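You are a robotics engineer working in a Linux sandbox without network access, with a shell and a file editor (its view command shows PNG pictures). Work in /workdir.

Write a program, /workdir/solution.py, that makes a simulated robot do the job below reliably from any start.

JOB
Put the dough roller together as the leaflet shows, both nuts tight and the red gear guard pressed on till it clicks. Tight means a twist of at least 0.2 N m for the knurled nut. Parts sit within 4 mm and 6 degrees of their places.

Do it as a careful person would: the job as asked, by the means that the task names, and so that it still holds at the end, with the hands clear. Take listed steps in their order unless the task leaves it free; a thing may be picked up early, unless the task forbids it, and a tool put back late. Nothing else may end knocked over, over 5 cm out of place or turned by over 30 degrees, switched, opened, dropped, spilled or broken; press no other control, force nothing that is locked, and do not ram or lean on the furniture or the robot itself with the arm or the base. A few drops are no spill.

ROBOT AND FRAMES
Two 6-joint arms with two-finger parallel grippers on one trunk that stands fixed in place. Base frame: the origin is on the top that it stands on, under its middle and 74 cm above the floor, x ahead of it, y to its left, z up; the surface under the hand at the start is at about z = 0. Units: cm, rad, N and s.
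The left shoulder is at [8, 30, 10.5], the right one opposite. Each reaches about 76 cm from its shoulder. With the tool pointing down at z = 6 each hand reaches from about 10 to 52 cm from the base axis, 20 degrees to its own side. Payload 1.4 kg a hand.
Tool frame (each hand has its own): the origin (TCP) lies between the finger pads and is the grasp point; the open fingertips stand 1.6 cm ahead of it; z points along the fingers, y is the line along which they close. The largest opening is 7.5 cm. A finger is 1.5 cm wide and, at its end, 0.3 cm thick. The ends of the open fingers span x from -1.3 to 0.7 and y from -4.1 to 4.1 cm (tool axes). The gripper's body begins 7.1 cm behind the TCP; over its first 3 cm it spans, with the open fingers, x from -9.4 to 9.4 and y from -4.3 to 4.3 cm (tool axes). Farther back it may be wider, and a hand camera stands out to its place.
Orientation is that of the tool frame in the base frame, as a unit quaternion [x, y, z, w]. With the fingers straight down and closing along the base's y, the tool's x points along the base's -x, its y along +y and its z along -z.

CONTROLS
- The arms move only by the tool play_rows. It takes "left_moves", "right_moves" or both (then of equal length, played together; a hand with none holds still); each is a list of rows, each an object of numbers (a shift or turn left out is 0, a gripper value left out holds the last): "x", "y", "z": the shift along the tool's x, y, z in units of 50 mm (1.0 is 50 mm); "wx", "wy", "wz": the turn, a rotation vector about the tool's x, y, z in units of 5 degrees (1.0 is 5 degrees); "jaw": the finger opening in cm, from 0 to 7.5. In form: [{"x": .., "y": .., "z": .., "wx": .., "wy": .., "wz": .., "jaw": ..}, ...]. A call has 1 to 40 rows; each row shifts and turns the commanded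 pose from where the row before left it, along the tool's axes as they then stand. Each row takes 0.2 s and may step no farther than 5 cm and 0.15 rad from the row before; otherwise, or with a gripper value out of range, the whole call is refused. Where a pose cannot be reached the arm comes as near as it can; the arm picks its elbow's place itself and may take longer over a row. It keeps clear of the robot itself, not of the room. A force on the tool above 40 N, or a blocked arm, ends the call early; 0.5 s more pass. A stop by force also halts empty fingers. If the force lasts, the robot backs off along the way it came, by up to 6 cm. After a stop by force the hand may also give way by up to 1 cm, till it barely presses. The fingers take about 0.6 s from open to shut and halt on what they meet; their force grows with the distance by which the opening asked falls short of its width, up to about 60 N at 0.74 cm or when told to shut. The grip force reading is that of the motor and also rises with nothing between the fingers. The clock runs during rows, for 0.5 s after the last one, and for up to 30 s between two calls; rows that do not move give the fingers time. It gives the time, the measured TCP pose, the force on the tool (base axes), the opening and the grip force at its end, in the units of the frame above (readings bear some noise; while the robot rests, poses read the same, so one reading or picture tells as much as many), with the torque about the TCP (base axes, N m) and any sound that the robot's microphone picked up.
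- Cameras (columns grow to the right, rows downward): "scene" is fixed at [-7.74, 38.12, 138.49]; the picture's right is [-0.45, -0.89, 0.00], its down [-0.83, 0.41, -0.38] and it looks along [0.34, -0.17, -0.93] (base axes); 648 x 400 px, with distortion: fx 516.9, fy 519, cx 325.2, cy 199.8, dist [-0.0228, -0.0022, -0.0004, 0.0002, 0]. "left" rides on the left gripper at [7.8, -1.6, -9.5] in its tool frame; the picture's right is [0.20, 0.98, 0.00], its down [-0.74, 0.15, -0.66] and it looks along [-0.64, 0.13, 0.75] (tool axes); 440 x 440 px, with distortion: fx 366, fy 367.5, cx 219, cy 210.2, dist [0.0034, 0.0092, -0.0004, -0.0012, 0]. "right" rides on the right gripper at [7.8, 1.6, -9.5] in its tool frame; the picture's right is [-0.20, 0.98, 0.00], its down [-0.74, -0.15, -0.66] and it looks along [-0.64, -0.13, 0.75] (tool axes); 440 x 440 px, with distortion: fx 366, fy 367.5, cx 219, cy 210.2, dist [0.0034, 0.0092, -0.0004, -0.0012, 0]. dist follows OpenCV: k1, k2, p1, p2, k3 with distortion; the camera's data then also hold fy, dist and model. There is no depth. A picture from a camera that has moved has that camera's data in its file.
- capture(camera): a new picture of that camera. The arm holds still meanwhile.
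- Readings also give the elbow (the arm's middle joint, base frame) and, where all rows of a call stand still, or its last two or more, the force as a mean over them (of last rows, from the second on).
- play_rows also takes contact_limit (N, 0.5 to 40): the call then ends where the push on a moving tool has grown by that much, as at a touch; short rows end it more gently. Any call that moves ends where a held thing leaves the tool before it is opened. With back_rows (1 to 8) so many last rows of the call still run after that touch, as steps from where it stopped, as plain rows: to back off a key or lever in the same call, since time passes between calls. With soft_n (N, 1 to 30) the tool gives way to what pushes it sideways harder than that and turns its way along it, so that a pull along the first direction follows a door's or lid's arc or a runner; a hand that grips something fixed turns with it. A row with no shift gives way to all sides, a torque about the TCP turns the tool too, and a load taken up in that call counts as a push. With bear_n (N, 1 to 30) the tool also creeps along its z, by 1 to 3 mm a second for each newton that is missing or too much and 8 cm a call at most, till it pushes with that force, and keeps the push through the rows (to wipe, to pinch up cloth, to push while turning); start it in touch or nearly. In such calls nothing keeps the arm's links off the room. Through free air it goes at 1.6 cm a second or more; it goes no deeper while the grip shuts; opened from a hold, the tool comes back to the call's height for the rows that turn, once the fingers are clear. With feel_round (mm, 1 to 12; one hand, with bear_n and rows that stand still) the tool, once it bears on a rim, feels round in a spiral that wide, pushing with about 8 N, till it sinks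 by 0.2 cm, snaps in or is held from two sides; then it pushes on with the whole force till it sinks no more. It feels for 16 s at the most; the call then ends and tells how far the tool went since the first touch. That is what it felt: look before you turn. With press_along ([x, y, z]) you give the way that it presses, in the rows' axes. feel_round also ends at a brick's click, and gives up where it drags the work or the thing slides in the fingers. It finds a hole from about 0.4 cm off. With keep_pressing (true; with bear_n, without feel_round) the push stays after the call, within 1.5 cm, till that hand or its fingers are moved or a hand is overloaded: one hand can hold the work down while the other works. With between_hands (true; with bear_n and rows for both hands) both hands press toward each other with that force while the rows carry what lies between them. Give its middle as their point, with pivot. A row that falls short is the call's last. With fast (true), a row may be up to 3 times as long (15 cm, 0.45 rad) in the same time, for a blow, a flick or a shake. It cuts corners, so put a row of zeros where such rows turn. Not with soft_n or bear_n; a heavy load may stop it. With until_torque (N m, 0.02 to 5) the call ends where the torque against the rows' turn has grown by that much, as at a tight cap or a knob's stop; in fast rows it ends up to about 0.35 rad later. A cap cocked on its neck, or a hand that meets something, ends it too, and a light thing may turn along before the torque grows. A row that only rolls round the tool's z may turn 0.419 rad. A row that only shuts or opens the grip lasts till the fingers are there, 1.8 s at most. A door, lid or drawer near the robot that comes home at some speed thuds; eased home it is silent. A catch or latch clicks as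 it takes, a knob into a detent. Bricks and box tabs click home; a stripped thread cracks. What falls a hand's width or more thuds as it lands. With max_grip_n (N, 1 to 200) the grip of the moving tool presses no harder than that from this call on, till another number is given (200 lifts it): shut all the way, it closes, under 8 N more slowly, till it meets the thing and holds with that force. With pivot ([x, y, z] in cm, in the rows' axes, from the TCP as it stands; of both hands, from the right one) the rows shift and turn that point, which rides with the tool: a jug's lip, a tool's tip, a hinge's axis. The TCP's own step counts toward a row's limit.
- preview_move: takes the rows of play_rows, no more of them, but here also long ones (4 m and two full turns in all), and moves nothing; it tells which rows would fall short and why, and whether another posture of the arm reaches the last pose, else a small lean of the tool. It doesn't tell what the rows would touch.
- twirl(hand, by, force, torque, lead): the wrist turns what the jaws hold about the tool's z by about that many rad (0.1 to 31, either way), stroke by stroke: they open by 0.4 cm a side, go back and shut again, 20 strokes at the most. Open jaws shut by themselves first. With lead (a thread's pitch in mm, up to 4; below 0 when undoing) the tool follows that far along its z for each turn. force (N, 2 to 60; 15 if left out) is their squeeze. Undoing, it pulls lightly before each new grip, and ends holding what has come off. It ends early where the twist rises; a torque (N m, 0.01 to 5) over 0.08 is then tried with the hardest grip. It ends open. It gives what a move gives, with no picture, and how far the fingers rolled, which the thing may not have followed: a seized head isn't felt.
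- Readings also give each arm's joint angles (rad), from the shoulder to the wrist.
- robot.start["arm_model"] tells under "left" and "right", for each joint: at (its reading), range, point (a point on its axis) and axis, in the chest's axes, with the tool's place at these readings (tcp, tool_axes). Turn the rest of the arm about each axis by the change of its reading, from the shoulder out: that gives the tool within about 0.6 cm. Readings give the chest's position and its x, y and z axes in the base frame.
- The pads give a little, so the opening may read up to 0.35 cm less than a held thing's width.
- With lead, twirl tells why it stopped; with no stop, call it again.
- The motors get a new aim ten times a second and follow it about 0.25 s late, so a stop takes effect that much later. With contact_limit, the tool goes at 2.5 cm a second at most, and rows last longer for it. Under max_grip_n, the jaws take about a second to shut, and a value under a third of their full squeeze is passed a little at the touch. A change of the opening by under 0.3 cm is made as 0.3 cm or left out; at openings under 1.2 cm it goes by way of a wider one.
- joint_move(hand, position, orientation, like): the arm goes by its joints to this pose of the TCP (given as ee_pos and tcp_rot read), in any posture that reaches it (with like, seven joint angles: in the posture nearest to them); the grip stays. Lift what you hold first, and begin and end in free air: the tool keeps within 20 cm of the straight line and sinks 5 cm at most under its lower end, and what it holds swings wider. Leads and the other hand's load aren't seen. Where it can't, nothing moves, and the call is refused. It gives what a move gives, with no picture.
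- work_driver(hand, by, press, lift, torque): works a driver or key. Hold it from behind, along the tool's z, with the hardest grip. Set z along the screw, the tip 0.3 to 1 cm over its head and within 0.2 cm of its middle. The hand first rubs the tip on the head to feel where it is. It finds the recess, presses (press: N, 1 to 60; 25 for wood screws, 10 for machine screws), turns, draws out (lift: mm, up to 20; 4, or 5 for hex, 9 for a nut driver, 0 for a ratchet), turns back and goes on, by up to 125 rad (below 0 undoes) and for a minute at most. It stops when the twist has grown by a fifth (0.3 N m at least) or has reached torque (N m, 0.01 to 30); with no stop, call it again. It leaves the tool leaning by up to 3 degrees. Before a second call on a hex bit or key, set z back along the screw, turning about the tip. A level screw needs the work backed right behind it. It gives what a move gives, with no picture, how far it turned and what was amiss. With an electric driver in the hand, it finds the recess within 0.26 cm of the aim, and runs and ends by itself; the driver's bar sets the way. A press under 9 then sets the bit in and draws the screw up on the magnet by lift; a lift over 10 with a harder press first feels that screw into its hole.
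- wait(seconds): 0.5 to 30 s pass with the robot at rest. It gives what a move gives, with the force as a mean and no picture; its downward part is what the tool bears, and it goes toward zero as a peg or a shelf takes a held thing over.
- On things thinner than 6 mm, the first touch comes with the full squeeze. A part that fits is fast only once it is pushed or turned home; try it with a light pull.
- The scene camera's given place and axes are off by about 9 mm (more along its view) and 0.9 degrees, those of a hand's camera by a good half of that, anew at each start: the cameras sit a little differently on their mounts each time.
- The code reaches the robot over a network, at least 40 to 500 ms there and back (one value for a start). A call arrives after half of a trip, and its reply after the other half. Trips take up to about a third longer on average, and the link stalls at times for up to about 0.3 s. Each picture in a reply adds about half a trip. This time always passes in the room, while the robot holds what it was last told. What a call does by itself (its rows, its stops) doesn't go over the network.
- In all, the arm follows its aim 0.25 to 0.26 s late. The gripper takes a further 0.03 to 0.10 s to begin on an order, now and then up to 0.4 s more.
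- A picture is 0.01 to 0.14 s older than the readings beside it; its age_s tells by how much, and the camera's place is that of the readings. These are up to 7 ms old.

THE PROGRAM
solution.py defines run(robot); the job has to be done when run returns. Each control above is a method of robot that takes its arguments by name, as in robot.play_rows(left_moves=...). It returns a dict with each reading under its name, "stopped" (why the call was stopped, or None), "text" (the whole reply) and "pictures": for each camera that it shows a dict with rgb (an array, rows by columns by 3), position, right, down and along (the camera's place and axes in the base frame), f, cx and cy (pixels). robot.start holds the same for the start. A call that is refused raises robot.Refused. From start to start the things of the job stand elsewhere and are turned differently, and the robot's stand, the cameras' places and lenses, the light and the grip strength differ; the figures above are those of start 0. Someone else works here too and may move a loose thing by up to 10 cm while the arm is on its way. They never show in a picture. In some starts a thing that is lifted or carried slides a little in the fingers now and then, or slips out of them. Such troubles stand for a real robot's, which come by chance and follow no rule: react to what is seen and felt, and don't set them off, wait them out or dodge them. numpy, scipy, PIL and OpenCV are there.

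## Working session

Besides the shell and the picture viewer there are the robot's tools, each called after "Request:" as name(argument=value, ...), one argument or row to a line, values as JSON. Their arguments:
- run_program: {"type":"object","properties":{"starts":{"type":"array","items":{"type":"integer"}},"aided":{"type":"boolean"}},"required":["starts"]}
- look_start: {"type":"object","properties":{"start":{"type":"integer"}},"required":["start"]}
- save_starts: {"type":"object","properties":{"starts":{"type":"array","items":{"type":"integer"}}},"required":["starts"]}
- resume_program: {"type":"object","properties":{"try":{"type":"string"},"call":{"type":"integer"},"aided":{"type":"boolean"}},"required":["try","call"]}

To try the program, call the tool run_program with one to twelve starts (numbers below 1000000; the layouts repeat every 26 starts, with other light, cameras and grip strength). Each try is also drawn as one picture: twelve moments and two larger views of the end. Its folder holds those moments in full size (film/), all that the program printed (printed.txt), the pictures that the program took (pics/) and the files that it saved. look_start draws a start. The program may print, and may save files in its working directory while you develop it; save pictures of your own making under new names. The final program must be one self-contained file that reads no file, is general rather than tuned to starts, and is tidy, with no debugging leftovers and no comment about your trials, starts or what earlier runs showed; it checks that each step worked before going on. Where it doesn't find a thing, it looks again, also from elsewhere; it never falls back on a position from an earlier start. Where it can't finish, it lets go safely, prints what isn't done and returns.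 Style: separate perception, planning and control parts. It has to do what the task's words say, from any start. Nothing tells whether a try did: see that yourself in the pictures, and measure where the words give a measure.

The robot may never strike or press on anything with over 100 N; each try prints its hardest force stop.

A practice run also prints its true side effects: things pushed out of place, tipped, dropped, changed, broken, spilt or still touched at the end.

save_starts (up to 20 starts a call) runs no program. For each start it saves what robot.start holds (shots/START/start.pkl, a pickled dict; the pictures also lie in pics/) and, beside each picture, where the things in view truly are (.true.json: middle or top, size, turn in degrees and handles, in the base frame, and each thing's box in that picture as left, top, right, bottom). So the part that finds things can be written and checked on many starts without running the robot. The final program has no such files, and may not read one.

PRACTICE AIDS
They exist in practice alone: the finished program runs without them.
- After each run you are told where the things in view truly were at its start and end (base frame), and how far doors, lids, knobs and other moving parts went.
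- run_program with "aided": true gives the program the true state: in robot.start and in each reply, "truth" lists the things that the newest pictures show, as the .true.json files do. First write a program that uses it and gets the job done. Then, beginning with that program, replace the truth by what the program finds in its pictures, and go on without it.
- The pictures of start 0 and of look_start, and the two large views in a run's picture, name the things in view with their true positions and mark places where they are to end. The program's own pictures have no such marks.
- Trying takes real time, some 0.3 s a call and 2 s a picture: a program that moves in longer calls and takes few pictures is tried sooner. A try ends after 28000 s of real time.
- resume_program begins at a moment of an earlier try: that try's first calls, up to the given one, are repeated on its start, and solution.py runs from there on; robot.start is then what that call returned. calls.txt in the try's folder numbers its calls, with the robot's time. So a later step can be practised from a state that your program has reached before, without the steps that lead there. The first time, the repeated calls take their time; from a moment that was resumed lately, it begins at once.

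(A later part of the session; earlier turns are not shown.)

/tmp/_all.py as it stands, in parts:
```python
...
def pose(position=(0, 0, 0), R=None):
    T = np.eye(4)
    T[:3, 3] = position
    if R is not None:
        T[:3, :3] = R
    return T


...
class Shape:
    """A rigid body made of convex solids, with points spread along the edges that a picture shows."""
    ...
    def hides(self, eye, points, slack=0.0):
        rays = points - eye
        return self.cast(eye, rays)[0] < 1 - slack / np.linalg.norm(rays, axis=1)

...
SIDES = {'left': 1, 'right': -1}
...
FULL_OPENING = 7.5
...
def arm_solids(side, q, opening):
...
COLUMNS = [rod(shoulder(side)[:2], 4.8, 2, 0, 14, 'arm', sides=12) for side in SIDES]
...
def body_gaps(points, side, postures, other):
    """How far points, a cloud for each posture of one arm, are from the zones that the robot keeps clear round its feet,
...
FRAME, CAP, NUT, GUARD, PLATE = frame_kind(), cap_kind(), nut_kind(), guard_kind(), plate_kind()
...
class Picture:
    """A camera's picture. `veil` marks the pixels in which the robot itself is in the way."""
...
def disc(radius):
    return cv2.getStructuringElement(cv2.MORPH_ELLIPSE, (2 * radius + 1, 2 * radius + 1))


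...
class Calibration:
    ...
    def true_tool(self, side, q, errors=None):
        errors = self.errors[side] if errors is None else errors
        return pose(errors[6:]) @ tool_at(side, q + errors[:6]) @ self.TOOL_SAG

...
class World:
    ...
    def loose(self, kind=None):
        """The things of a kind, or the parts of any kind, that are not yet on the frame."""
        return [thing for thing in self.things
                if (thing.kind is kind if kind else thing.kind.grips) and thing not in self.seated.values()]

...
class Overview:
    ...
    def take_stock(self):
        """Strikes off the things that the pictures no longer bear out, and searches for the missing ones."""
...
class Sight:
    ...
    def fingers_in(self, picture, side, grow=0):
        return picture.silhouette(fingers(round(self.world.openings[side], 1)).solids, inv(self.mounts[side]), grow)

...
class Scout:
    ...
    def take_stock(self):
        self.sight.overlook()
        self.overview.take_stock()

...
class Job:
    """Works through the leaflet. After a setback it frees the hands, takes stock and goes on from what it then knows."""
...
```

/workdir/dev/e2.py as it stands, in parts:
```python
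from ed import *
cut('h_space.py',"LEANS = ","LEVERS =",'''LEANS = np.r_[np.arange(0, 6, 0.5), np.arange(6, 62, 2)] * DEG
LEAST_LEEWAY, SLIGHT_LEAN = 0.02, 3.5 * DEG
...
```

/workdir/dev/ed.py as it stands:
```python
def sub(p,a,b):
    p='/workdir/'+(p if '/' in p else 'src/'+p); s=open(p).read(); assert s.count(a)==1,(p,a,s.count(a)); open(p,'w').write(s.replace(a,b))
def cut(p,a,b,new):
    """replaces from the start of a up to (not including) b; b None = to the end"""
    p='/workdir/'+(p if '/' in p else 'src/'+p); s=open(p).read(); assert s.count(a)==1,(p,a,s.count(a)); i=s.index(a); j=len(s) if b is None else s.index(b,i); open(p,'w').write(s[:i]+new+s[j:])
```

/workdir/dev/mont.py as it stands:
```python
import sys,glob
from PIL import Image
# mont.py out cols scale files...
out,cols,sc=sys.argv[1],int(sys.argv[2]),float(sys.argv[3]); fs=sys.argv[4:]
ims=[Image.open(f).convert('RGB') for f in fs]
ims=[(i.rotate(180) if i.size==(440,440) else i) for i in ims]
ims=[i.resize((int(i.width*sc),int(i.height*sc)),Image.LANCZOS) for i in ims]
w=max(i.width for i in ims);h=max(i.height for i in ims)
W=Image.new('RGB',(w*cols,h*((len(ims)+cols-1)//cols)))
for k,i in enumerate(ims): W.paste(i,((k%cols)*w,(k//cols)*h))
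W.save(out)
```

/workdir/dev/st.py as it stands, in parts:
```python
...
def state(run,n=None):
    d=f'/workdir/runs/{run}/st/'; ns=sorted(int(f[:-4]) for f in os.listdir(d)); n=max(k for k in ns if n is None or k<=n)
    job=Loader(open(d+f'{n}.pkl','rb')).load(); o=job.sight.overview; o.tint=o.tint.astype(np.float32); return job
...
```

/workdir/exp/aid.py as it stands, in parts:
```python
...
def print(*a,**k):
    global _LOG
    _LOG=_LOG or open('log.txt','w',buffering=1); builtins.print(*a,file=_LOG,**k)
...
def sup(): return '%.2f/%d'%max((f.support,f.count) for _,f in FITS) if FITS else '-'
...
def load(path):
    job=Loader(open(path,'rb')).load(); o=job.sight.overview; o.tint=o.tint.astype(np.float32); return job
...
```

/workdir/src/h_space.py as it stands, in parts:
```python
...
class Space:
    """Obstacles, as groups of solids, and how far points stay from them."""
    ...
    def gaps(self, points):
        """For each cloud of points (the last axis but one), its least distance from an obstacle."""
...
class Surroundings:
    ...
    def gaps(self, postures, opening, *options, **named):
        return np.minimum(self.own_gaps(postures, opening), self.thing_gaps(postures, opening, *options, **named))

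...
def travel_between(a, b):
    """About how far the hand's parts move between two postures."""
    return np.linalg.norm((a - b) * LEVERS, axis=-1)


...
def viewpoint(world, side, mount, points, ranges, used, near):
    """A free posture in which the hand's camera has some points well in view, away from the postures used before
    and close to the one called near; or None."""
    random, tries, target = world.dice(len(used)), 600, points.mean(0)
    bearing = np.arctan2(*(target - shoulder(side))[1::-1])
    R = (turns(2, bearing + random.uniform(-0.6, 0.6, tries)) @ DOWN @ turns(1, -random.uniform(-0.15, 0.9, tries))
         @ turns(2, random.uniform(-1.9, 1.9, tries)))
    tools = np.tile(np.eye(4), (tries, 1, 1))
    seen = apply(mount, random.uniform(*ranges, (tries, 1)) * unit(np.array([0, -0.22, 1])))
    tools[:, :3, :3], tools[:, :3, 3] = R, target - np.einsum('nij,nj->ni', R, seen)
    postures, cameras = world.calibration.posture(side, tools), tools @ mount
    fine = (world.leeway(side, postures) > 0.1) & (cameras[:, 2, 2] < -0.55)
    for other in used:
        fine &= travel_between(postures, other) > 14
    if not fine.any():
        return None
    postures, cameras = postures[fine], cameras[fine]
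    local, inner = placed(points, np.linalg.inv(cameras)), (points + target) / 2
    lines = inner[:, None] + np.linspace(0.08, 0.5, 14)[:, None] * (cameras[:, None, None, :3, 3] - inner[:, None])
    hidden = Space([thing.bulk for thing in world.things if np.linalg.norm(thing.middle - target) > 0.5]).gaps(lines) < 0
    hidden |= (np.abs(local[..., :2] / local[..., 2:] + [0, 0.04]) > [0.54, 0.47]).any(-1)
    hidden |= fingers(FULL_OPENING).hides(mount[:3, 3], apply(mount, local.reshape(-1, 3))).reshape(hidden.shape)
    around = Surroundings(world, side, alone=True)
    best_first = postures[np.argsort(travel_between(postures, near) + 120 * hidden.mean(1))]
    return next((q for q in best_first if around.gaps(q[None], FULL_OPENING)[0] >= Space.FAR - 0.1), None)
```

```bash
cd /workdir && cat src/i_grips.py
```

```text
# ======================================================================================
# Planning: grips, and stops on the table where no single grip will do
# ======================================================================================

APPROACH = 3.2
TIGHT_GAP, EASY_GAP = 0.8, 1.8


def backed_off(T, distance=APPROACH):
    """The tool drawn back upward, along the faces of the fingers."""
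    return shifted(T, distance * unit(UP - T[2, 1] * T[:3, 1]))


def opened(width, gap):
    return min(FULL_OPENING, width + gap)


@functools.lru_cache(20)
def turning_grips(kind):
    """Those of a kind's turning grips in which it stays clear of the palm and the camera."""
    return [grip for grip in kind.turning if all(
        kind.shape.depth(apply(grip.pose, hand_skin(side, round(opened(grip.width, EASY_GAP), 1), 0.9))).min() > 0.3 for side in SIDES)]


@dataclass(eq=False)
class Hop:
    """One carry of a thing, toward a step's seat or to it: the thing's pose before and after, as the grip takes it,
    and the cost of all the carries that it needs."""
    thing: Thing
    step: Step
    side: str
    grip: Grip
    start: np.ndarray
    goal: np.ndarray
    final: bool
    cost: float


class GripPlanner:
    """Finds the cheapest chain of carries that brings a thing to a step's seat. The places of a chain are where the
    thing is, its seat, and stops on the table. Each has a pose in which the thing is taken and one in which it is left;
    they differ where it is left aslant, to settle by itself."""

    START, SEAT = 0, 1
    TAKE, LEAVE = 0, 1
    HOP_COST, DEAD_END = 2.5, 100.0

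    def __init__(self, world, thing, step, dislike=lambda side, grip: 0, must_stop=False):
        self.world, self.thing, self.step, self.kind = world, thing, step, thing.kind
        to_come = world.due_before(self.kind)
        self.must_stop = must_stop or bool(to_come)
        self.upright = self.kind.is_upright(thing.pose)
        self.grips = [(side, grip) for side in SIDES for grip in self.kind.grips + ([] if self.upright else turning_grips(self.kind))]
        self.grips += [(side, Grip(inv(hold.pose), hold.width, 0.0)) for side, hold in world.holds.items() if hold and hold.thing is thing]
        self.dislike = np.array([self.HOP_COST + grip.cost + dislike(side, grip) for side, grip in self.grips])
        self.now = self.surroundings()
        self.later = self.surroundings(to_come=to_come) if to_come else self.now
        self.twins, self.checked = np.array(self.kind.twins), set()
        self.seat_way = [world.frame.pose[:3, :3] @ shift for shift in step.way]
        self.places = np.array([[thing.pose] * 2, [world.frame.pose @ step.seat] * 2])
        self.costs = np.full((2, 2, len(self.grips), len(self.twins)), np.inf)
        self.costs[self.SEAT, self.LEAVE] = self.reach_costs(self.places[1:, 0], self.seat_way)[0]
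        if world.is_held(thing):
            self.costs[self.START, self.TAKE, -1, 0] = 0
            self.checked.add((self.START, self.TAKE, len(self.grips) - 1, 0))
        else:
            self.costs[self.START, self.TAKE] = self.reach_costs(self.places[:1, 0], [APPROACH * UP], min(0, thing.lowest))[0]

    def surroundings(self, without=(), to_come=()):
        return {side: Surroundings(self.world, side, [self.thing, *without], True, to_come) for side in SIDES}

    def reach_costs(self, poses, way, floor=0.0):
        """For each of the thing's poses, each grip and each twin, how awkward it is for the arm; infinite if impossible."""
        tools = poses[:, None, None] @ (self.twins[None] @ np.array([grip.pose for _, grip in self.grips])[:, None])
        costs = np.full(tools.shape[:3], np.inf)
        for side in SIDES:
            out = np.linalg.norm(tools[..., :2, 3] - shoulder(side)[:2], axis=-1)
            likely = np.array([name == side for name, _ in self.grips])[:, None] & (tools[..., 2, 2] < 0.1) & (out < 72)
            T = tools[likely]
            low = [(T[:, 2, :3] @ points.T).min(-1) + T[:, 2, 3] - floor for points in (hand_outline(side), fingers(3.0).corners)]
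            likely[likely] = (low[0] > 0.3) & (low[1] > -0.3)
            T = tools[likely]
            along = [(T, SLIGHT_LEAN / 2)] + [(pose(shift) @ T, SLIGHT_LEAN) for shift in way]
            room, leaning = (np.min([self.world.leeway(side, postures_near(self.world, side, poses, share * lean))
                                     for poses, lean in along], 0) for share in (0, 1))
            cost = np.interp(room, (-0.05, 0.02, 0.07, 0.2), (5.0, 2.5, 0.6, 0)) + 2 * T[:, 2, 1] ** 2
            costs[likely] = np.where(leaning > LEAST_LEEWAY, cost + (np.maximum(0, np.abs(out[likely] - 30) - 10) / 20) ** 2, np.inf)
        return costs

    def room(self, around, place, action, index, twin):
        """How much room the hand has to spare when it takes or leaves the thing at a place, and the cost of its being little."""
        side, grip = self.grips[index]
        T = self.places[place, action] @ self.twins[twin] @ grip.pose
        tools = [T, backed_off(T, APPROACH / 2), backed_off(T)]
        if place == self.SEAT:
            tools = [shifted(T, UP * self.step.glides)] + [shifted(T, share * shift) for shift in self.seat_way for share in (0.5, 1)]
        postures, opening = postures_near(self.world, side, np.array(tools)), opened(grip.width, TIGHT_GAP)
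        own = around[side].own_gaps(postures, opening).min() if self.world.leeway(side, postures).min() > 0 else -np.inf
        if own < -0.9:
            return own, np.inf
        gaps = functools.partial(around[side].thing_gaps, spacing=0.35, loaded=False, floor=-np.inf)
        room, cost = gaps(postures, opening).min(), 4 * max(0, 1.2 - own, 1.2 - 3 * own)
        if place == self.SEAT:
            room = min(room, gaps(postures[:1], grip.width)[0], around[side].pin_gap(tools[0], opening) + 0.05)
            room -= 0.3 if self.kind is GUARD else 0.08
            return min(own, room), np.inf if room < -0.2 else cost + (6 - 20 * room) * (room < 0)
        return min(own, room - 0.15), np.inf if room < 0.15 else cost + 4 * max(0, 0.55 - room)

    def room_to_take(self, around, enough):
        """The most room that any grip has where the thing lies, up to what is enough."""
        best, costs = -np.inf, self.costs[self.START, self.TAKE] + self.dislike[:, None]
        for flat in np.argsort(costs, None)[:np.isfinite(costs).sum()]:
            best = max(best, self.room(around, self.START, self.TAKE, *np.unravel_index(flat, costs.shape))[0])
            if best >= enough:
                return enough
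        return best

    def add_stops(self, count):
        """Adds free places on the table at which the thing can be put down and gripped anew."""
        random, shape, spots = self.world.dice(len(self.places)), self.kind.shape, self.world.spots
        rests = self.kind.rests[:1] if self.upright else self.kind.rests[:1] * 3 + self.kind.rests
        slants = [np.eye(3)] + ([] if self.upright or shape.radius > 5 else [turn(s * 15 * DEG) for turn in (rot_x, rot_y) for s in BOTH])
        pairs = np.array([[rest] + lying(shape, slant @ rest[:3, :3]) for rest in rests for slant in slants])
        off_robot = np.min([np.linalg.norm((spots - foot)[:, :2], axis=1) for foot in (*map(shoulder, SIDES), 0)], 0)
        spots = spots[(depth_within(self.world.outline, spots) > shape.radius + 5) & (off_robot > shape.radius + 14)]
        stops = np.array([flat_pose(*spot[:2], random.uniform(-np.pi, np.pi)) @ pairs[random.integers(len(pairs))]
                          for spot in spots[random.integers(len(spots), size=4 * count)]])
        stops = stops[self.later['left'].space.gaps(placed(part_skin(self.kind, 1.5), stops[:, 0])) >= 2.5][:count]
        if len(stops):
            take = self.reach_costs(stops[:, self.TAKE], [APPROACH * UP])
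            leave = self.reach_costs(stops[:, self.LEAVE], [APPROACH * UP]) if len(slants) > 1 else take
            way = sum(np.linalg.norm(stops[:, 0, :2, 3] - end[:2, 3], axis=1) for end in self.places[:2, 0]) / 100
            self.places = np.vstack([self.places, stops])
            self.costs = np.vstack([self.costs, np.stack([take, leave + way[:, None, None]], 1)])

    def cheapest(self, costs):
        """The cheapest chain, clear or not, as its cost and its carries (grip, from place, to place). One that does
        not get to the seat costs DEAD_END more."""
        take, leave = costs[:, self.TAKE] + self.dislike, costs[:, self.LEAVE]
        onward = [self.DEAD_END * (np.arange(len(take)) != self.SEAT)]
        for _ in range(3):
            onward.append(np.minimum(onward[-1], (take + (leave + onward[-1][:, None]).min(0)).min(1)))
        place, total, chain = self.START, None, []
        for ahead in onward[::-1]:
            options = take[place] + leave + ahead[:, None]
            if self.must_stop and not chain:
                options[self.SEAT] = np.inf
            to, index = np.unravel_index(options.argmin(), options.shape)
            chain.append((index, place, to))
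            place, total = to, total or options.min()
            if to == self.SEAT or total >= self.DEAD_END:
                break
        return total, chain

    def first_hop(self):
        """The first carry of the cheapest chain for which the hand has room throughout."""
        least = self.costs.min(-1)
        while True:
            total, chain = self.cheapest(least)
            if not np.isfinite(total):
                return None
            uses = [(place, action, index, self.costs[place, action, index].argmin())
                    for index, *places in chain for action, place in enumerate(places)]
            for use in uses:
                extra = 0 if use in self.checked else self.room(self.now if use[0] == self.START else self.later, *use)[1]
                self.checked.add(use)
                if extra:
                    self.costs[use] += extra
                    least[use[:3]] = self.costs[use[:3]].min()
                    break
            else:
                start, goal = (self.places[place, action] @ self.twins[twin] for place, action, _, twin in uses[:2])
                return Hop(self.thing, self.step, *self.grips[uses[0][2]], start, goal, uses[1][0] == self.SEAT, total)


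def best_hop(planners):
    """The best first carry that any of the planners finds, looking for stops on the table only if they are needed."""
    for count, good_enough in ((0, 2 * GripPlanner.HOP_COST + 0.8), (200, 12.0), (600, np.inf)):
        for planner in planners if count else ():
            planner.add_stops(count)
        hop = min(filter(None, (planner.first_hop() for planner in planners)), key=lambda hop: hop.cost, default=None)
        if hop and hop.cost < good_enough:
            break
    return hop


def about_to_be_shut_in(world):
    """A loose part that can be gripped now, but hardly once the parts that come before it are on the frame."""
    for thing in world.loose():
        if np.linalg.norm(thing.middle - world.frame.middle) < 30 and world.due_before(thing.kind):
            planner = GripPlanner(world, thing, world.open_steps(thing.kind)[0])
            later = planner.room_to_take(planner.later, 0.4)
            if later < 0.4 and planner.room_to_take(planner.now, 0.6) > max(0, later + 0.1):
                return thing
    return None


def crowding(world, thing):
    """A loose part that leaves the hand no room to grip the thing."""
    planner = GripPlanner(world, thing, world.open_steps(thing.kind)[0])
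    near = [other for other in world.loose() if other is not thing and np.linalg.norm(other.middle - thing.middle) < 20]
    near.sort(key=lambda other: np.linalg.norm(other.middle - thing.middle))
    return next((other for other in near if planner.room_to_take(planner.surroundings([other]), 0.1) > 0), None)


def has_room(world, side, T, without=()):
    """Whether the hand, as far open as it now is, can be at the tool pose T."""
    around, opening = Surroundings(world, side, without, alone=True), round(world.openings[side], 1)
    gap = min(around.space.gaps(apply(T, hand_skin(side, opening, 0.35))), around.pin_gap(T, opening) - 0.05)
    return gap > -0.3 and world.leeway(side, postures_near(world, side, T[None], 2 * SLIGHT_LEAN))[0] > 0


def widest_opening(world, side, thing, T, width):
    """How far the fingers may be open on their way down to the tool pose T."""
    postures = postures_near(world, side, np.array([T, backed_off(T, APPROACH / 2)]))
    around = Surroundings(world, side, [thing], alone=True)
    for gap in (EASY_GAP, (EASY_GAP + TIGHT_GAP) / 2):
        if world.leeway(side, postures).min() > 0 and around.gaps(postures, opened(width, gap), 0.35, floor=-1).min() > 0.3 \
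                and around.own_gaps(postures, opened(width, gap)).min() > 1:
            return opened(width, gap)
    return opened(width, TIGHT_GAP)


def lifted_gaps(thing, others, heights):
    """How far a thing stays from others when it is lifted by each of the heights."""
    poses = [shifted(thing.pose, UP * height) for height in heights]
    return Space([other.bulk for other in others if other is not thing]).gaps(placed(part_skin(thing.kind, 0.5), poses))


def lying_on(world, thing):
    """A loose part that would come along or fall if the thing were lifted."""
    return next((other for other in world.loose() if lifted_gaps(thing, [other], np.arange(0.7, 4, 0.3)).min() < -0.12), None)


def lift_to_clear(world, thing):
    """How far a thing has to be lifted straight up to be free of the frame and all else."""
    heights = np.arange(APPROACH - 0.3, 10)
    return heights[(lifted_gaps(thing, world.things, heights) > 0.35).argmax()]


def circling(world, side, nut, T, place):
    """The tool's poses round a nut's axis, clockwise from T, and at which of them the arm can be."""
    tools = np.array([turned(T, place, a) for a in np.arange(60) * -6 * DEG])
    postures = world.calibration.posture(side, tools)
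    fine = world.leeway(side, postures) > 0.04
    if fine.any():
        around = Surroundings(world, side, [nut], alone=True)
        opening = opened(NUT_WIDTH, TIGHT_GAP)
        fine[fine] = (around.gaps(postures[fine], opening, 0.5, loaded=False) > 0.15) & (around.own_gaps(postures[fine], opening) > 0.8)
    return tools, fine


def longest_stroke(world, side, nut):
    """The tool's poses, counted from the nut's place, for the longest clockwise stroke that a grip allows."""
    best, best_score, place = [], -np.inf, nut.pose[:3, 3]
    for grip in NUT.grips:
        tools, fine = circling(world, side, nut, pose(place) @ grip.pose, place)
        for first in np.flatnonzero(fine & ~np.roll(fine, 1)):
            count = np.roll(fine, -first).argmin()
            if count - 2 * grip.cost > best_score:
                best, best_score = pose(-place) @ np.roll(tools, -first, 0)[:count], count - 2 * grip.cost
    return best
```

```bash
cd /workdir/dev && cat > _e.py <<'E'
from ed import *
sub('h_space.py','''    lines = inner[:, None] + np.linspace(0.08, 0.5, 14)[:, None] * (cameras[:, None, None, :3, 3] - inner[:, None])
    hidden = Space([thing.bulk for thing in world.things if np.linalg.norm(thing.middle - target) > 0.5]).gaps(lines) < 0
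''','''    lines = inner[:, None] + np.linspace(0.08, 0.75, 21)[:, None] * (cameras[:, None, None, :3, 3] - inner[:, None])
    hidden = Space([thing.bulk for thing in world.things if np.linalg.norm(thing.middle - target) > 0.5]).gaps(lines) < 0
    hidden |= ((body_gaps(lines.reshape(len(lines), -1, 3), side, postures, None) < 1.5).reshape(lines.shape[:3]) & (lines[..., 2] > 6)).any(-1)
''')
E
python _e.py; cat > _t.py <<'E'
from st import *
for run,n,xy in(('038_start72',39,(11.8,-37)),('038_start80',5,(10.7,-16.9)),('038_start80',5,(12.4,-8.3))):
  job=state(run,n); W=job.world
  th=min(W.loose(),key=lambda t:np.linalg.norm(t.pose[:2,3]-xy))
  for side in SIDES:
    used=[]
    for k in range(3):
        t=time.time()
        for ranges in ((19,29),(29,44),(17,22),(45,75)):
            q=viewpoint(W,side,job.sight.mounts[side],th.extent,ranges,used,W.postures[side])
            if q is not None: break
        if q is None: print(side,None); break
        used.append(q); c=(W.calibration.true_tool(side,q)@job.sight.mounts[side])[:3,3]
        arm=Shape(arm_solids(side,q,7.5)[:3]+COLUMNS,spacing=3)
        print(run,side,c.round(1),ranges,arm.hides(c,(th.extent+th.middle)/2).mean(),round(time.time()-t,2))
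E
python _t.py
```

```text
038_start72 left [24.8 -6.9 30.4] (29, 44) 0.0 0.17
038_start72 left [ 0.5 -6.9 29.8] (29, 44) 1.0 0.08
038_start72 left [ 1.  -7.7 28.5] (29, 44) 1.0 0.08
right None
038_start80 left [ 5.2  2.  22.3] (19, 29) 0.0 0.06
038_start80 left [ 3.1  2.8 20.1] (19, 29) 0.0 0.08
038_start80 left [ 6.1 -0.6 20.5] (19, 29) 0.0 0.08
038_start80 right [ 7.9 -5.7 19.5] (19, 29) 0.0 0.08
038_start80 right [  2.5 -18.2  21.3] (19, 29) 0.0 0.07
038_start80 right [ 18.1 -24.5  20.5] (19, 29) 0.0 0.09
038_start80 left [ 6.8  8.6 23.2] (19, 29) 0.0 0.09
038_start80 left [ 5.3  5.9 20.8] (19, 29) 0.0 0.09
038_start80 left [ 3.3  0.9 24.2] (19, 29) 0.0 0.09
038_start80 right [  3.6 -21.6  22.4] (19, 29) 0.0 0.1
038_start80 right [  2.1 -15.3  21.3] (19, 29) 0.0 0.09
038_start80 right [  3.7 -13.5  21.2] (19, 29) 0.0 0.09
```

```bash
cd /workdir/dev && cat > _e.py <<'E'
from ed import *
sub('h_space.py','''    hidden |= ((body_gaps(lines.reshape(len(lines), -1, 3), side, postures, None) < 1.5).reshape(lines.shape[:3]) & (lines[..., 2] > 6)).any(-1)
''','''    by_robot = body_gaps(lines.reshape(len(lines), -1, 3), side, postures, None).reshape(lines.shape[:3]) < 0.5
    by_robot = (by_robot & (lines[..., 2] > 7.7)).any(-1).mean(1)
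''')
sub('h_space.py','''    best_first = postures[np.argsort(travel_between(postures, near) + 120 * hidden.mean(1))]
    return next((q for q in best_first if around.gaps(q[None], FULL_OPENING)[0] >= Space.FAR - 0.1), None)''','''    best_first = np.argsort(travel_between(postures, near) + 120 * (hidden.mean(1) + by_robot))
    return next((postures[k] for k in best_first
                 if by_robot[k] < 0.7 and around.gaps(postures[k][None], FULL_OPENING)[0] >= Space.FAR - 0.1), None)''')
E
python _e.py; python _t.py | head -7; cat ../src/j_arms.py
```

```text
038_start72 left [24.8 -6.9 30.4] (29, 44) 0.0 0.17
038_start72 left [20.3  3.4 37.1] (45, 75) 0.0 0.14
038_start72 left [25.9 -0.6 33.4] (45, 75) 0.0 0.13
right None
038_start80 left [ 5.2  2.  22.3] (19, 29) 0.0 0.08
038_start80 left [ 3.1  2.8 20.1] (19, 29) 0.0 0.08
038_start80 left [ 6.1 -0.6 20.5] (19, 29) 0.0 0.08


# ======================================================================================
# Control: moving the arms
# ======================================================================================

OUT_OF_REACH = 'out of reach'


def row_for(step):
    return dict(zip(('x', 'y', 'z', 'wx', 'wy', 'wz'), map(float, np.r_[step[:3] / 5, step[3:] / (5 * DEG)])))


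def rows_between(A, B):
    shift, turn = distance(A, B)
    poses = [blend(A, B, t) for t in np.linspace(0, 1, int(max(shift / 4.8, turn / 0.145)) + 2)]
    return [row_for(step_to(a, b)) for a, b in zip(poses, poses[1:])]


def paced(count):
    """Shares of a way of `count` full steps, with shorter steps at both ends."""
    rows = int(np.ceil(count)) + 3
    steps = np.minimum(np.minimum(np.arange(1, rows + 1), np.arange(rows, 0, -1)), 3.0)
    return np.cumsum(steps) / steps.sum()


class Arms:
    """Moves the arms. Every move starts from the measured pose, so an error left by one is made good by the next."""

    def __init__(self, robot, world):
        self.robot, self.world, self.read, self.asked, self.forces, self.sounds = robot, world, {}, {}, {}, ''
        self.take(robot.start)

    def take(self, reply):
        self.sounds += str(reply.get('heard') or '')
        for side in SIDES:
            self.world.openings[side], self.forces[side] = reply[side + '_opening'], np.array(reply[side + '_contact_force'])
            self.world.postures[side] = np.delete(reply[side + '_joint angles'], 2)
            self.note(side, pose(reply[side + '_ee_pos'], Rotation.from_quat(reply[side + '_tcp_rot']).as_matrix()))

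    def note(self, side, read):
        """Takes in the tool's pose as it reads, which tells the joint angles more finely than their own readings do."""
        self.read[side], posture = read, posture_for(side, read)
        if np.abs(posture - self.world.postures[side]).max() < 0.05:
            self.world.postures[side] = posture
        self.world.refresh()

    def send(self, side, rows, **options):
        try:
            reply = self.robot.play_rows(**{side + '_moves': rows}, **options)
        except self.robot.Refused as refusal:
            raise Setback('a move was refused: %s' % refusal)
        self.take(reply)
        hold = self.world.holds[side]
        if hold and self.world.openings[side] < min(0.4 * hold.width, 0.5):
            self.world.drop(side)
            raise Lost('the %s slipped out of the fingers' % hold.thing.kind.name)
        return reply

    def play(self, side, poses, jaw=None, pressing=False, **options):
        """Takes the tool through poses, given as they are to read. Returns why it stopped early, if it did.
        After `pressing`, the next move starts from the last pose asked."""
        start = self.asked.pop(side, self.read[side])
        rows = [row for a, b in zip([start] + poses, poses) for row in rows_between(a, b)]
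        if jaw is not None:
            rows[0]['jaw'] = float(jaw)
        for k in range(0, len(rows), 40):
            reply = self.send(side, rows[k:k + 40], **options)
            if reply['stopped']:
                return reply['stopped']
            if any(OUT_OF_REACH in key for key in reply):
                return OUT_OF_REACH
        if pressing:
            self.asked[side] = poses[-1]
        return None

    def come_to_rest(self, side):
        """A nearly straight arm goes on drifting for a second after a move."""
        if self.world.postures[side][2] < 36 * DEG:
            self.take(self.robot.wait(seconds=1.2))

    def set_jaw(self, side, opening, **options):
        self.send(side, [{'jaw': float(opening)}, {}], **options)

    def shut_on(self, side, width, squeeze=200):
        """Shuts the fingers. Returns whether they have met something of this width."""
        self.set_jaw(side, 0, max_grip_n=squeeze)
        return max(width - 0.55, 0.4 * width) < self.world.openings[side] < width + 0.3

    def follow(self, side, postures, jaw=None):
        """Goes along straight lines in joint space."""
        poses = []
        for a, b in zip([self.world.postures[side], *postures], postures):
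            tools = tool_at(side, np.linspace(a, b, 9))
            shift, turn = 8 * np.max([distance(*pair) for pair in zip(tools, tools[1:])], 0)
            poses += list(tool_at(side, a + paced(max(shift / 3.5, turn / 0.13))[:, None] * (b - a)))
        return self.play(side, poses, jaw)

    def is_at(self, side, posture):
        shift, turn = distance(self.read[side], tool_at(side, posture))
        return shift < 1.5 and turn < 4 * DEG

    def travel(self, side, goal, jaw=None):
        """Goes to a posture by a free path. The jaws move on the way if there is room at its start, or else at its end."""
        if goal is None:
            raise Setback('the %s arm does not reach' % side)
        world = self.world
        early = jaw if jaw and Surroundings(world, side).gaps(world.postures[side][None], FULL_OPENING)[0] > 1.5 else None
        for _ in range(5):
            stopped = self.follow(side, find_path(world, side, goal, early or world.openings[side]), early)
            if stopped and stopped != OUT_OF_REACH:
                raise Setback('the %s arm was stopped: %s' % (side, stopped))
            if self.is_at(side, goal):
                if jaw and abs(world.openings[side] - jaw) > 0.3:
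                    self.set_jaw(side, jaw)
                return
        raise Setback('the %s arm fell short' % side)

    def travel_to(self, side, T, jaw=None):
        self.travel(side, eased(self.world, side, T), jaw)

    def park(self, side, outward=65 * DEG):
        goal = parking(self.world, side, outward)
        if not self.is_at(side, goal):
            self.travel(side, goal)

    def reading_for(self, side, T):
        """How the tool's pose reads when it truly is T or, if that lies just beyond reach, T with a slight lean."""
        posture = self.world.calibration.posture(side, T)
        if self.world.leeway(side, posture) < -0.02:
            posture = eased(self.world, side, T, leans=LEANS[LEANS < 2 * SLIGHT_LEAN])
        if posture is None:
            raise Setback('the %s arm does not reach' % side)
        return tool_at(side, posture)

    def glide(self, side, T, pace=1.5, **options):
        """Goes to a true pose in a straight line, by `pace` cm a row at most."""
        start, goal = self.read[side], self.reading_for(side, T)
        shift, turn = distance(start, goal)
        count = int(max(shift / pace, turn / 0.07)) + 1
        return self.play(side, [blend(start, goal, (k + 1) / count) for k in range(count)], **options)

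    def settle(self, side, T, limit=None):
        """Goes to a pose, by feel if a limit is given, and again while friction leaves the tool off it. Returns the miss."""
        for _ in range(3):
            free = self.feel_to(side, T, limit) if limit else not self.glide(side, T)
            miss = distance(self.world.tool(side), T)[0]
            if miss < 0.35 or not free:
                break
        return miss

    def reaches(self, side, T):
        return self.world.leeway(side, self.world.calibration.posture(side, T)) > 0.04

    def within_reach(self, side, T, about=None):
        """The tool pose T, leant where the arm would not reach it otherwise; if nothing helps, the pose that the tool has."""
        goal = eased(self.world, side, T, about)
        return self.world.tool(side) if goal is None else self.world.calibration.true_tool(side, goal)

    def rise(self, side, height):
        """Draws the tool back upward."""
        T = self.world.tool(side)
        self.through(side, [self.within_reach(side, backed_off(T, h)) for h in np.linspace(0, height, int(height / 1.2) + 2)[1:]])

    def through(self, side, poses, **options):
        return self.play(side, [self.reading_for(side, T) for T in poses], **options)

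    def feel_to(self, side, T, limit, pace=0.5):
        """Glides until something stops the tool. The joints' friction can feign a touch, so it tries again while it gets on."""
        for attempt in range(5):
            before = self.world.tool(side)
            if not self.glide(side, T, pace, contact_limit=limit):
                return True
            if attempt and distance(before, self.world.tool(side))[0] < 0.2:
                break
        return False

    def tap(self, side, T, way, depth, stir=0.0):
        """Shakes the joints' friction off just short of the pose T, then goes `depth` beyond it along a way. With `stir`
        it goes on in a spiral that wide, so that a part that has landed beside its hole finds it."""
        fading, share = np.linspace(0.9, 0, 10), np.linspace(0, 1, 21 if stir else 1)[1:]
        shifts = [(0, 0, -0.3)] * 2 + [(0.55 * f * np.cos(14 * f), 0.55 * f * np.sin(14 * f), -0.3) for f in fading]
        shifts += [(0, 0, z) for z in np.linspace(-0.3, depth, 8)[1:]]
        shifts += [(stir * min(1, 2 * s, 6 - 6 * s) * np.cos(18 * s), stir * min(1, 2 * s, 6 - 6 * s) * np.sin(18 * s), depth) for s in share]
        across, start = unit(np.cross(way, Y + Z)), self.reading_for(side, T)
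        poses = np.array([shifted(start, shift) for shift in shifts @ np.array([across, np.cross(across, way), way])])
        within = self.world.leeway(side, posture_for(side, poses)) > -0.025
        return self.play(side, list(poses[within]) or [start], pressing=True)

    def press_to_click(self, side, most):
        """Presses down harder and harder, up to a force, and keeps the tool from drifting aside. Returns whether it clicked."""
        start, self.sounds = self.read[side], ''
        for _ in range(10):
            drift = ((self.read[side] - start)[:3, 3] * [1, 1, 0]).clip(-0.3, 0.3)
            stopped = self.play(side, [shifted(self.asked.get(side, self.read[side]), -0.6 * UP - 0.6 * drift)], pressing=True)
            if 'snap' in self.sounds or 'click' in self.sounds:
                return True
            if stopped or self.forces[side][2] > most:
                break
        return False

    def unload(self, side):
        """Stops pressing, and stays where the tool is."""
        if side in self.asked:
            self.play(side, [self.read[side]])
```

Request:
save_starts(
  starts=[1000,1001,1002,1003,1004,1005,1006,1007,1008,1009,1010,1011,1012,1013,1014,1015,1016,1017,1018,1019],
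)

```text
shots/1000: start.pkl, pics/000_scene.true.json, pics/000_right.true.json, pics/000_left.true.json
shots/1001: start.pkl, pics/000_scene.true.json, pics/000_right.true.json, pics/000_left.true.json
shots/1002: start.pkl, pics/000_scene.true.json, pics/000_right.true.json, pics/000_left.true.json
shots/1003: start.pkl, pics/000_scene.true.json, pics/000_right.true.json, pics/000_left.true.json
shots/1004: start.pkl, pics/000_scene.true.json, pics/000_right.true.json, pics/000_left.true.json
shots/1005: start.pkl, pics/000_scene.true.json, pics/000_right.true.json, pics/000_left.true.json
shots/1006: start.pkl, pics/000_scene.true.json, pics/000_right.true.json, pics/000_left.true.json
shots/1007: start.pkl, pics/000_scene.true.json, pics/000_right.true.json, pics/000_left.true.json
shots/1008: start.pkl, pics/000_scene.true.json, pics/000_right.true.json, pics/000_left.true.json
shots/1009: start.pkl, pics/000_scene.true.json, pics/000_right.true.json, pics/000_left.true.json
shots/1010: start.pkl, pics/000_scene.true.json, pics/000_right.true.json, pics/000_left.true.json
shots/1011: start.pkl, pics/000_scene.true.json, pics/000_right.true.json, pics/000_left.true.json
shots/1012: start.pkl, pics/000_scene.true.json, pics/000_right.true.json, pics/000_left.true.json
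shots/1013: start.pkl, pics/000_scene.true.json, pics/000_right.true.json, pics/000_left.true.json
shots/1014: start.pkl, pics/000_scene.true.json, pics/000_right.true.json, pics/000_left.true.json
shots/1015: start.pkl, pics/000_scene.true.json, pics/000_right.true.json, pics/000_left.true.json
shots/1016: start.pkl, pics/000_scene.true.json, pics/000_right.true.json, pics/000_left.true.json
shots/1017: start.pkl, pics/000_scene.true.json, pics/000_right.true.json, pics/000_left.true.json
shots/1018: start.pkl, pics/000_scene.true.json, pics/000_right.true.json, pics/000_left.true.json
shots/1019: start.pkl, pics/000_scene.true.json, pics/000_right.true.json, pics/000_left.true.json
```

```bash
cd /workdir; ls shots | wc -l; ls shots/1000 shots/1000/pics; head -c 700 shots/1000/pics/000_scene.true.json
```

```text
60
shots/1000:
pics
start.pkl

shots/1000/pics:
000_left.json
000_left.png
000_left.true.json
000_right.json
000_right.png
000_right.true.json
000_scene.json
000_scene.png
000_scene.true.json
{"time_s": 0.0, "things": [{"name": "roller frame", "centre": [35.2, 13.6, 6.9], "size": [22.5, 17.6, 13.8], "yaw": -164.0, "tilt": 0, "foot_top_z": [0.0, 13.8], "box": [289, 147, 379, 240]}, {"name": "short bearing", "centre": [28.3, -29.1, 1.2], "size": [2.4, 3.6, 2.4], "yaw": 113.0, "tilt": 0, "foot_top_z": [0.0, 2.4], "box": [454, 137, 470, 152]}, {"name": "tall bearing", "centre": [12.5, -9.5, 2.1], "size": [2.4, 3.6, 4.2], "yaw": 83.0, "tilt": 0, "foot_top_z": [0.0, 4.2], "box": [432, 211, 449, 227]}, {"name": "bearing cap", "centre": [33.5, -4.8, 0.6], "size": [1.8, 7.6, 1.2], "yaw": 10.0, "tilt": 0, "foot_top_z": [0.0, 1.2], "box": [376, 159, 398, 180]}, {"name": "short bearing", "ce
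```

Request:
save_starts(
  starts=[1020,1021,1022,1023,1024,1025,1026,1027,1028,1029,1030,1031,1032,1033,1034,1035,1036,1037,1038,1039],
)

```text
shots/1020: start.pkl, pics/000_scene.true.json, pics/000_right.true.json, pics/000_left.true.json
shots/1021: start.pkl, pics/000_scene.true.json, pics/000_right.true.json, pics/000_left.true.json
shots/1022: start.pkl, pics/000_scene.true.json, pics/000_right.true.json, pics/000_left.true.json
shots/1023: start.pkl, pics/000_scene.true.json, pics/000_right.true.json, pics/000_left.true.json
shots/1024: start.pkl, pics/000_scene.true.json, pics/000_right.true.json, pics/000_left.true.json
shots/1025: start.pkl, pics/000_scene.true.json, pics/000_right.true.json, pics/000_left.true.json
shots/1026: start.pkl, pics/000_scene.true.json, pics/000_right.true.json, pics/000_left.true.json
shots/1027: start.pkl, pics/000_scene.true.json, pics/000_right.true.json, pics/000_left.true.json
shots/1028: start.pkl, pics/000_scene.true.json, pics/000_right.true.json, pics/000_left.true.json
shots/1029: start.pkl, pics/000_scene.true.json, pics/000_right.true.json, pics/000_left.true.json
shots/1030: start.pkl, pics/000_scene.true.json, pics/000_right.true.json, pics/000_left.true.json
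shots/1031: start.pkl, pics/000_scene.true.json, pics/000_right.true.json, pics/000_left.true.json
shots/1032: start.pkl, pics/000_scene.true.json, pics/000_right.true.json, pics/000_left.true.json
shots/1033: start.pkl, pics/000_scene.true.json, pics/000_right.true.json, pics/000_left.true.json
shots/1034: start.pkl, pics/000_scene.true.json, pics/000_right.true.json, pics/000_left.true.json
shots/1035: start.pkl, pics/000_scene.true.json, pics/000_right.true.json, pics/000_left.true.json
shots/1036: start.pkl, pics/000_scene.true.json, pics/000_right.true.json, pics/000_left.true.json
shots/1037: start.pkl, pics/000_scene.true.json, pics/000_right.true.json, pics/000_left.true.json
shots/1038: start.pkl, pics/000_scene.true.json, pics/000_right.true.json, pics/000_left.true.json
shots/1039: start.pkl, pics/000_scene.true.json, pics/000_right.true.json, pics/000_left.true.json
```

Request:
save_starts(
  starts=[1040,1041,1042,1043,1044,1045,1046,1047,1048,1049,1050,1051,1052,1053,1054,1055,1056,1057,1058,1059],
)

```text
shots/1040: start.pkl, pics/000_scene.true.json, pics/000_right.true.json, pics/000_left.true.json
shots/1041: start.pkl, pics/000_scene.true.json, pics/000_right.true.json, pics/000_left.true.json
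shots/1042: start.pkl, pics/000_scene.true.json, pics/000_right.true.json, pics/000_left.true.json
shots/1043: start.pkl, pics/000_scene.true.json, pics/000_right.true.json, pics/000_left.true.json
start 1044: the simulator could not run this start; take another
shots/1045: start.pkl, pics/000_scene.true.json, pics/000_right.true.json, pics/000_left.true.json
shots/1046: start.pkl, pics/000_scene.true.json, pics/000_right.true.json, pics/000_left.true.json
shots/1047: start.pkl, pics/000_scene.true.json, pics/000_right.true.json, pics/000_left.true.json
shots/1048: start.pkl, pics/000_scene.true.json, pics/000_right.true.json, pics/000_left.true.json
shots/1049: start.pkl, pics/000_scene.true.json, pics/000_right.true.json, pics/000_left.true.json
shots/1050: start.pkl, pics/000_scene.true.json, pics/000_right.true.json, pics/000_left.true.json
shots/1051: start.pkl, pics/000_scene.true.json, pics/000_right.true.json, pics/000_left.true.json
shots/1052: start.pkl, pics/000_scene.true.json, pics/000_right.true.json, pics/000_left.true.json
shots/1053: start.pkl, pics/000_scene.true.json, pics/000_right.true.json, pics/000_left.true.json
shots/1054: start.pkl, pics/000_scene.true.json, pics/000_right.true.json, pics/000_left.true.json
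shots/1055: start.pkl, pics/000_scene.true.json, pics/000_right.true.json, pics/000_left.true.json
shots/1056: start.pkl, pics/000_scene.true.json, pics/000_right.true.json, pics/000_left.true.json
shots/1057: start.pkl, pics/000_scene.true.json, pics/000_right.true.json, pics/000_left.true.json
shots/1058: start.pkl, pics/000_scene.true.json, pics/000_right.true.json, pics/000_left.true.json
shots/1059: start.pkl, pics/000_scene.true.json, pics/000_right.true.json, pics/000_left.true.json
```

Request:
save_starts(
  starts=[1060,1061,1062,1063,1064,1065,1066,1067,1068,1069,1070,1071,1072,1073,1074,1075,1076,1077,1078,1079],
)

```text
shots/1060: start.pkl, pics/000_scene.true.json, pics/000_right.true.json, pics/000_left.true.json
shots/1061: start.pkl, pics/000_scene.true.json, pics/000_right.true.json, pics/000_left.true.json
shots/1062: start.pkl, pics/000_scene.true.json, pics/000_right.true.json, pics/000_left.true.json
shots/1063: start.pkl, pics/000_scene.true.json, pics/000_right.true.json, pics/000_left.true.json
shots/1064: start.pkl, pics/000_scene.true.json, pics/000_right.true.json, pics/000_left.true.json
shots/1065: start.pkl, pics/000_scene.true.json, pics/000_right.true.json, pics/000_left.true.json
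shots/1066: start.pkl, pics/000_scene.true.json, pics/000_right.true.json, pics/000_left.true.json
shots/1067: start.pkl, pics/000_scene.true.json, pics/000_right.true.json, pics/000_left.true.json
shots/1068: start.pkl, pics/000_scene.true.json, pics/000_right.true.json, pics/000_left.true.json
shots/1069: start.pkl, pics/000_scene.true.json, pics/000_right.true.json, pics/000_left.true.json
shots/1070: start.pkl, pics/000_scene.true.json, pics/000_right.true.json, pics/000_left.true.json
shots/1071: start.pkl, pics/000_scene.true.json, pics/000_right.true.json, pics/000_left.true.json
shots/1072: start.pkl, pics/000_scene.true.json, pics/000_right.true.json, pics/000_left.true.json
shots/1073: start.pkl, pics/000_scene.true.json, pics/000_right.true.json, pics/000_left.true.json
shots/1074: start.pkl, pics/000_scene.true.json, pics/000_right.true.json, pics/000_left.true.json
shots/1075: start.pkl, pics/000_scene.true.json, pics/000_right.true.json, pics/000_left.true.json
shots/1076: start.pkl, pics/000_scene.true.json, pics/000_right.true.json, pics/000_left.true.json
shots/1077: start.pkl, pics/000_scene.true.json, pics/000_right.true.json, pics/000_left.true.json
shots/1078: start.pkl, pics/000_scene.true.json, pics/000_right.true.json, pics/000_left.true.json
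shots/1079: start.pkl, pics/000_scene.true.json, pics/000_right.true.json, pics/000_left.true.json
```

```bash
cd /workdir/dev && cat > tails.py <<'E'
from st import *
NAMES={'roller frame':'frame','short bearing':'short bearing','tall bearing':'tall bearing','bearing cap':'cap','knurled nut':'nut','gear guard':'guard','feed plate':'plate'}
class R:
    class Refused(Exception): pass
rows=[]
for n in map(int,sys.argv[1:]):
    r=R(); r.start=pickle.load(open(f'/workdir/shots/{n}/start.pkl','rb'))
    job=Job(r); S=job.sight; S.overview.take_stock()
    truth=json.load(open(f'/workdir/shots/{n}/pics/000_scene.true.json'))['things']
    false=[]
    for th in job.world.things:
        c=[t for t in truth if th.kind.name.split()[-1] in t['name'] and (th.kind.name.split()[0] in t['name'] or len(th.kind.name.split())==1)]
        d=min([np.linalg.norm((th.middle-t['centre'])[:2]) for t in c],default=99)
        if d>2.5 and th.kind.grips or d>2.5 and th.kind is FRAME: false.append(th.kind.name)
    o=[S.overview.table]; sup=[]
    for s in SIDES:
        p=Picture(r.start['pictures'][s]); g=cv2.cvtColor(p.rgb,cv2.COLOR_RGB2GRAY).astype(np.float32); m=cv2.erode(S.fingers_in(p,s),disc(8))>0
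        noise=np.median(np.abs((g-cv2.GaussianBlur(g,(0,0),2))[m]))*1.48
        o.append(S.tables[s]); sup+=[S.finger_shots[s][0].support,noise]
    rows.append(np.r_[n,np.concatenate(o),sup,len(job.world.things),len(false)])
    a=rows[-1]
    if false or (np.abs(a[[2,5,8]]-.63)>.2).any() or (np.abs(a[[3,6,9]]-.08)>.04).any() or min(sup[0],sup[2])<.75 or (np.abs(a[[1,4,7]]-4.8)>.4).any(): print(n,a[1:].round(2),false,flush=True)
print(np.percentile(rows,[0,10,50,90,100],axis=0)[:,1:].round(2))
E
(python tails.py $(seq 1000 1039) > /tmp/a.txt 2>&1 &  python tails.py $(seq 1040 1079) > /tmp/b.txt 2>&1; wait); cat /tmp/a.txt /tmp/b.txt
```

```text
1001 [ 4.62  0.53  0.04  4.75  0.52  0.05  4.79  0.49  0.06  0.85  1.47  0.79  1.19 16.    0.  ] []
1007 [ 4.62  0.5   0.06  4.71  0.38  0.09  4.56  0.57  0.08  0.84  1.24  0.82  1.13 18.    0.  ] []
1008 [ 4.76  0.58  0.06  4.85  0.62  0.09  4.8   0.54  0.09  0.78  1.04  0.84  1.56 15.    1.  ] ['plain roll']
1009 [ 4.68  0.59  0.08  4.88  0.64  0.06  4.72  0.59  0.1   0.77  1.02  0.82  1.79 14.    2.  ] ['tall bearing', 'cap']
1010 [ 4.85  0.52  0.03  5.01  0.56  0.05  4.95  0.61  0.07  0.81  0.91  0.84  0.89 17.    0.  ] []
1012 [ 4.78  0.57  0.07  4.75  0.46  0.11  4.95  0.71  0.07  0.8   0.73  0.82  1.95 15.    2.  ] ['plain roll', 'plate']
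1017 [ 4.57  0.81  0.07  4.88  0.71  0.09  4.7   0.61  0.09  0.84  1.74  0.79  0.92 18.    1.  ] ['plate']
1022 [ 4.59  0.56  0.09  4.72  0.64  0.09  4.74  0.64  0.1   0.83  1.17  0.8   2.01 16.    1.  ] ['tall bearing']
1029 [ 4.69  0.64  0.07  4.88  0.71  0.07  4.92  0.69  0.07  0.7   1.34  0.82  1.1  17.    0.  ] []
1031 [ 4.75  0.3   0.11  5.1   0.54  0.08  5.09  0.51  0.09  0.85  1.32  0.81  2.64 16.    0.  ] []
1032 [ 4.67  0.52  0.08  4.56  0.7   0.09  4.88  0.63  0.09  0.42  2.46  0.84  0.85 16.    0.  ] []
1034 [ 4.79  0.48  0.05  4.97  0.53  0.07  4.84  0.56  0.09  0.8   1.11  0.83  0.8  12.    2.  ] ['plain roll', 'cap']
1035 [ 4.71  0.55  0.07  5.04  0.57  0.08  4.76  0.62  0.08  0.8   0.89  0.81  0.99 14.    1.  ] ['cap']
1038 [ 4.89  0.57  0.06  4.89  0.53  0.08  5.02  0.53  0.08  0.81  1.95  0.83  2.53 15.    1.  ] ['plain roll']
[[ 4.48  0.3   0.03  4.56  0.38  0.04  4.56  0.49  0.06  0.42  0.7   0.79  0.8  12.    0.  ]
 [ 4.57  0.52  0.05  4.68  0.51  0.05  4.71  0.53  0.06  0.78  0.81  0.8   0.88 15.    0.  ]
 [ 4.71  0.58  0.07  4.88  0.61  0.08  4.81  0.62  0.08  0.81  1.28  0.82  1.21 16.    0.  ]
 [ 4.85  0.66  0.09  5.04  0.72  0.1   4.98  0.69  0.1   0.85  2.12  0.85  2.26 18.    1.  ]
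 [ 4.96  0.81  0.11  5.1   0.82  0.12  5.09  0.77  0.11  0.85  2.67  0.86  2.64 18.    2.  ]]
1042 [ 4.68  0.63  0.05  4.64  0.68  0.04  4.7   0.64  0.09  0.85  0.77  0.83  0.83 17.    0.  ] []
1043 [ 4.61  0.63  0.05  4.71  0.54  0.06  4.84  0.52  0.07  0.83  1.43  0.75  1.76 18.    1.  ] ['plate']
Traceback (most recent call last):
  File "/workdir/dev/tails.py", line 7, in <module>
    r=R(); r.start=pickle.load(open(f'/workdir/shots/{n}/start.pkl','rb'))
                               ~~~~^^^^^^^^^^^^^^^^^^^^^^^^^^^^^^^^^^^^^^
FileNotFoundError: [Errno 2] No such file or directory: '/workdir/shots/1044/start.pkl'
```

```bash
cd /workdir/dev && (python tails.py $(seq 1045 1062) > /tmp/a.txt 2>&1 &  python tails.py $(seq 1063 1079) > /tmp/b.txt 2>&1; wait); cat /tmp/a.txt /tmp/b.txt; python mont.py /tmp/m.png 3 1 ../shots/1032/pics/000_left.png ../shots/1029/pics/000_left.png ../shots/1007/pics/000_left.png
```

```text
1046 [ 5.04  0.47  0.05  4.91  0.59  0.03  4.96  0.6   0.06  0.81  1.18  0.82  1.25 15.    0.  ] []
1048 [ 4.6   0.64  0.07  4.88  0.66  0.06  4.73  0.64  0.08  0.81  0.81  0.8   1.56 16.    1.  ] ['tall bearing']
1057 [ 4.66  0.42  0.05  4.97  0.46  0.06  5.06  0.54  0.06  0.84  0.86  0.81  1.3  16.    0.  ] []
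1061 [ 4.62  0.67  0.04  4.72  0.6   0.07  4.69  0.69  0.08  0.78  0.98  0.82  1.11 16.    2.  ] ['cap', 'cap']
[[ 4.55  0.42  0.04  4.53  0.46  0.03  4.64  0.53  0.06  0.77  0.81  0.8   0.75 14.    0.  ]
 [ 4.59  0.47  0.05  4.72  0.55  0.05  4.67  0.56  0.06  0.78  0.84  0.81  0.86 15.7   0.  ]
 [ 4.67  0.6   0.07  4.86  0.62  0.08  4.87  0.62  0.08  0.81  1.29  0.82  1.28 17.    0.  ]
 [ 4.9   0.65  0.09  5.04  0.66  0.09  5.01  0.7   0.1   0.85  2.05  0.84  2.18 18.    0.3 ]
 [ 5.04  0.67  0.1   5.13  0.68  0.1   5.06  0.73  0.1   0.85  2.27  0.85  2.48 18.    2.  ]]
1064 [ 4.55  0.54  0.06  4.65  0.45  0.09  4.71  0.61  0.09  0.8   1.88  0.83  1.86 14.    2.  ] ['plain roll', 'plate']
1065 [ 4.58  0.59  0.06  4.78  0.65  0.09  4.65  0.68  0.09  0.81  1.19  0.43  2.31 17.    0.  ] []
1068 [ 4.78  0.49  0.06  4.89  0.53  0.06  4.73  0.55  0.07  0.85  1.02  0.82  1.49 13.    1.  ] ['plain roll']
1069 [ 4.57  0.68  0.08  4.76  0.68  0.09  4.85  0.68  0.09  0.84  1.14  0.78  1.12 18.    1.  ] ['plate']
1074 [ 4.76  0.57  0.06  4.84  0.59  0.09  4.87  0.58  0.09  0.83  1.01  0.78  2.17 15.    1.  ] ['tall bearing']
1075 [ 4.88  0.62  0.08  5.07  0.53  0.09  5.02  0.59  0.08  0.84  1.04  0.82  2.04 17.    2.  ] ['plate', 'cap']
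[[ 4.53  0.49  0.05  4.57  0.45  0.05  4.65  0.49  0.05  0.78  0.81  0.43  0.8  13.    0.  ]
 [ 4.56  0.5   0.06  4.7   0.48  0.06  4.7   0.5   0.06  0.79  0.93  0.78  0.92 14.6   0.  ]
 [ 4.69  0.59  0.06  4.87  0.57  0.08  4.85  0.61  0.08  0.81  1.19  0.82  1.47 17.    0.  ]
 [ 4.88  0.67  0.09  5.05  0.67  0.09  5.05  0.68  0.09  0.84  1.84  0.84  2.12 17.4   1.4 ]
 [ 4.9   0.72  0.09  5.09  0.68  0.11  5.14  0.71  0.1   0.85  2.23  0.85  2.31 18.    2.  ]]
```

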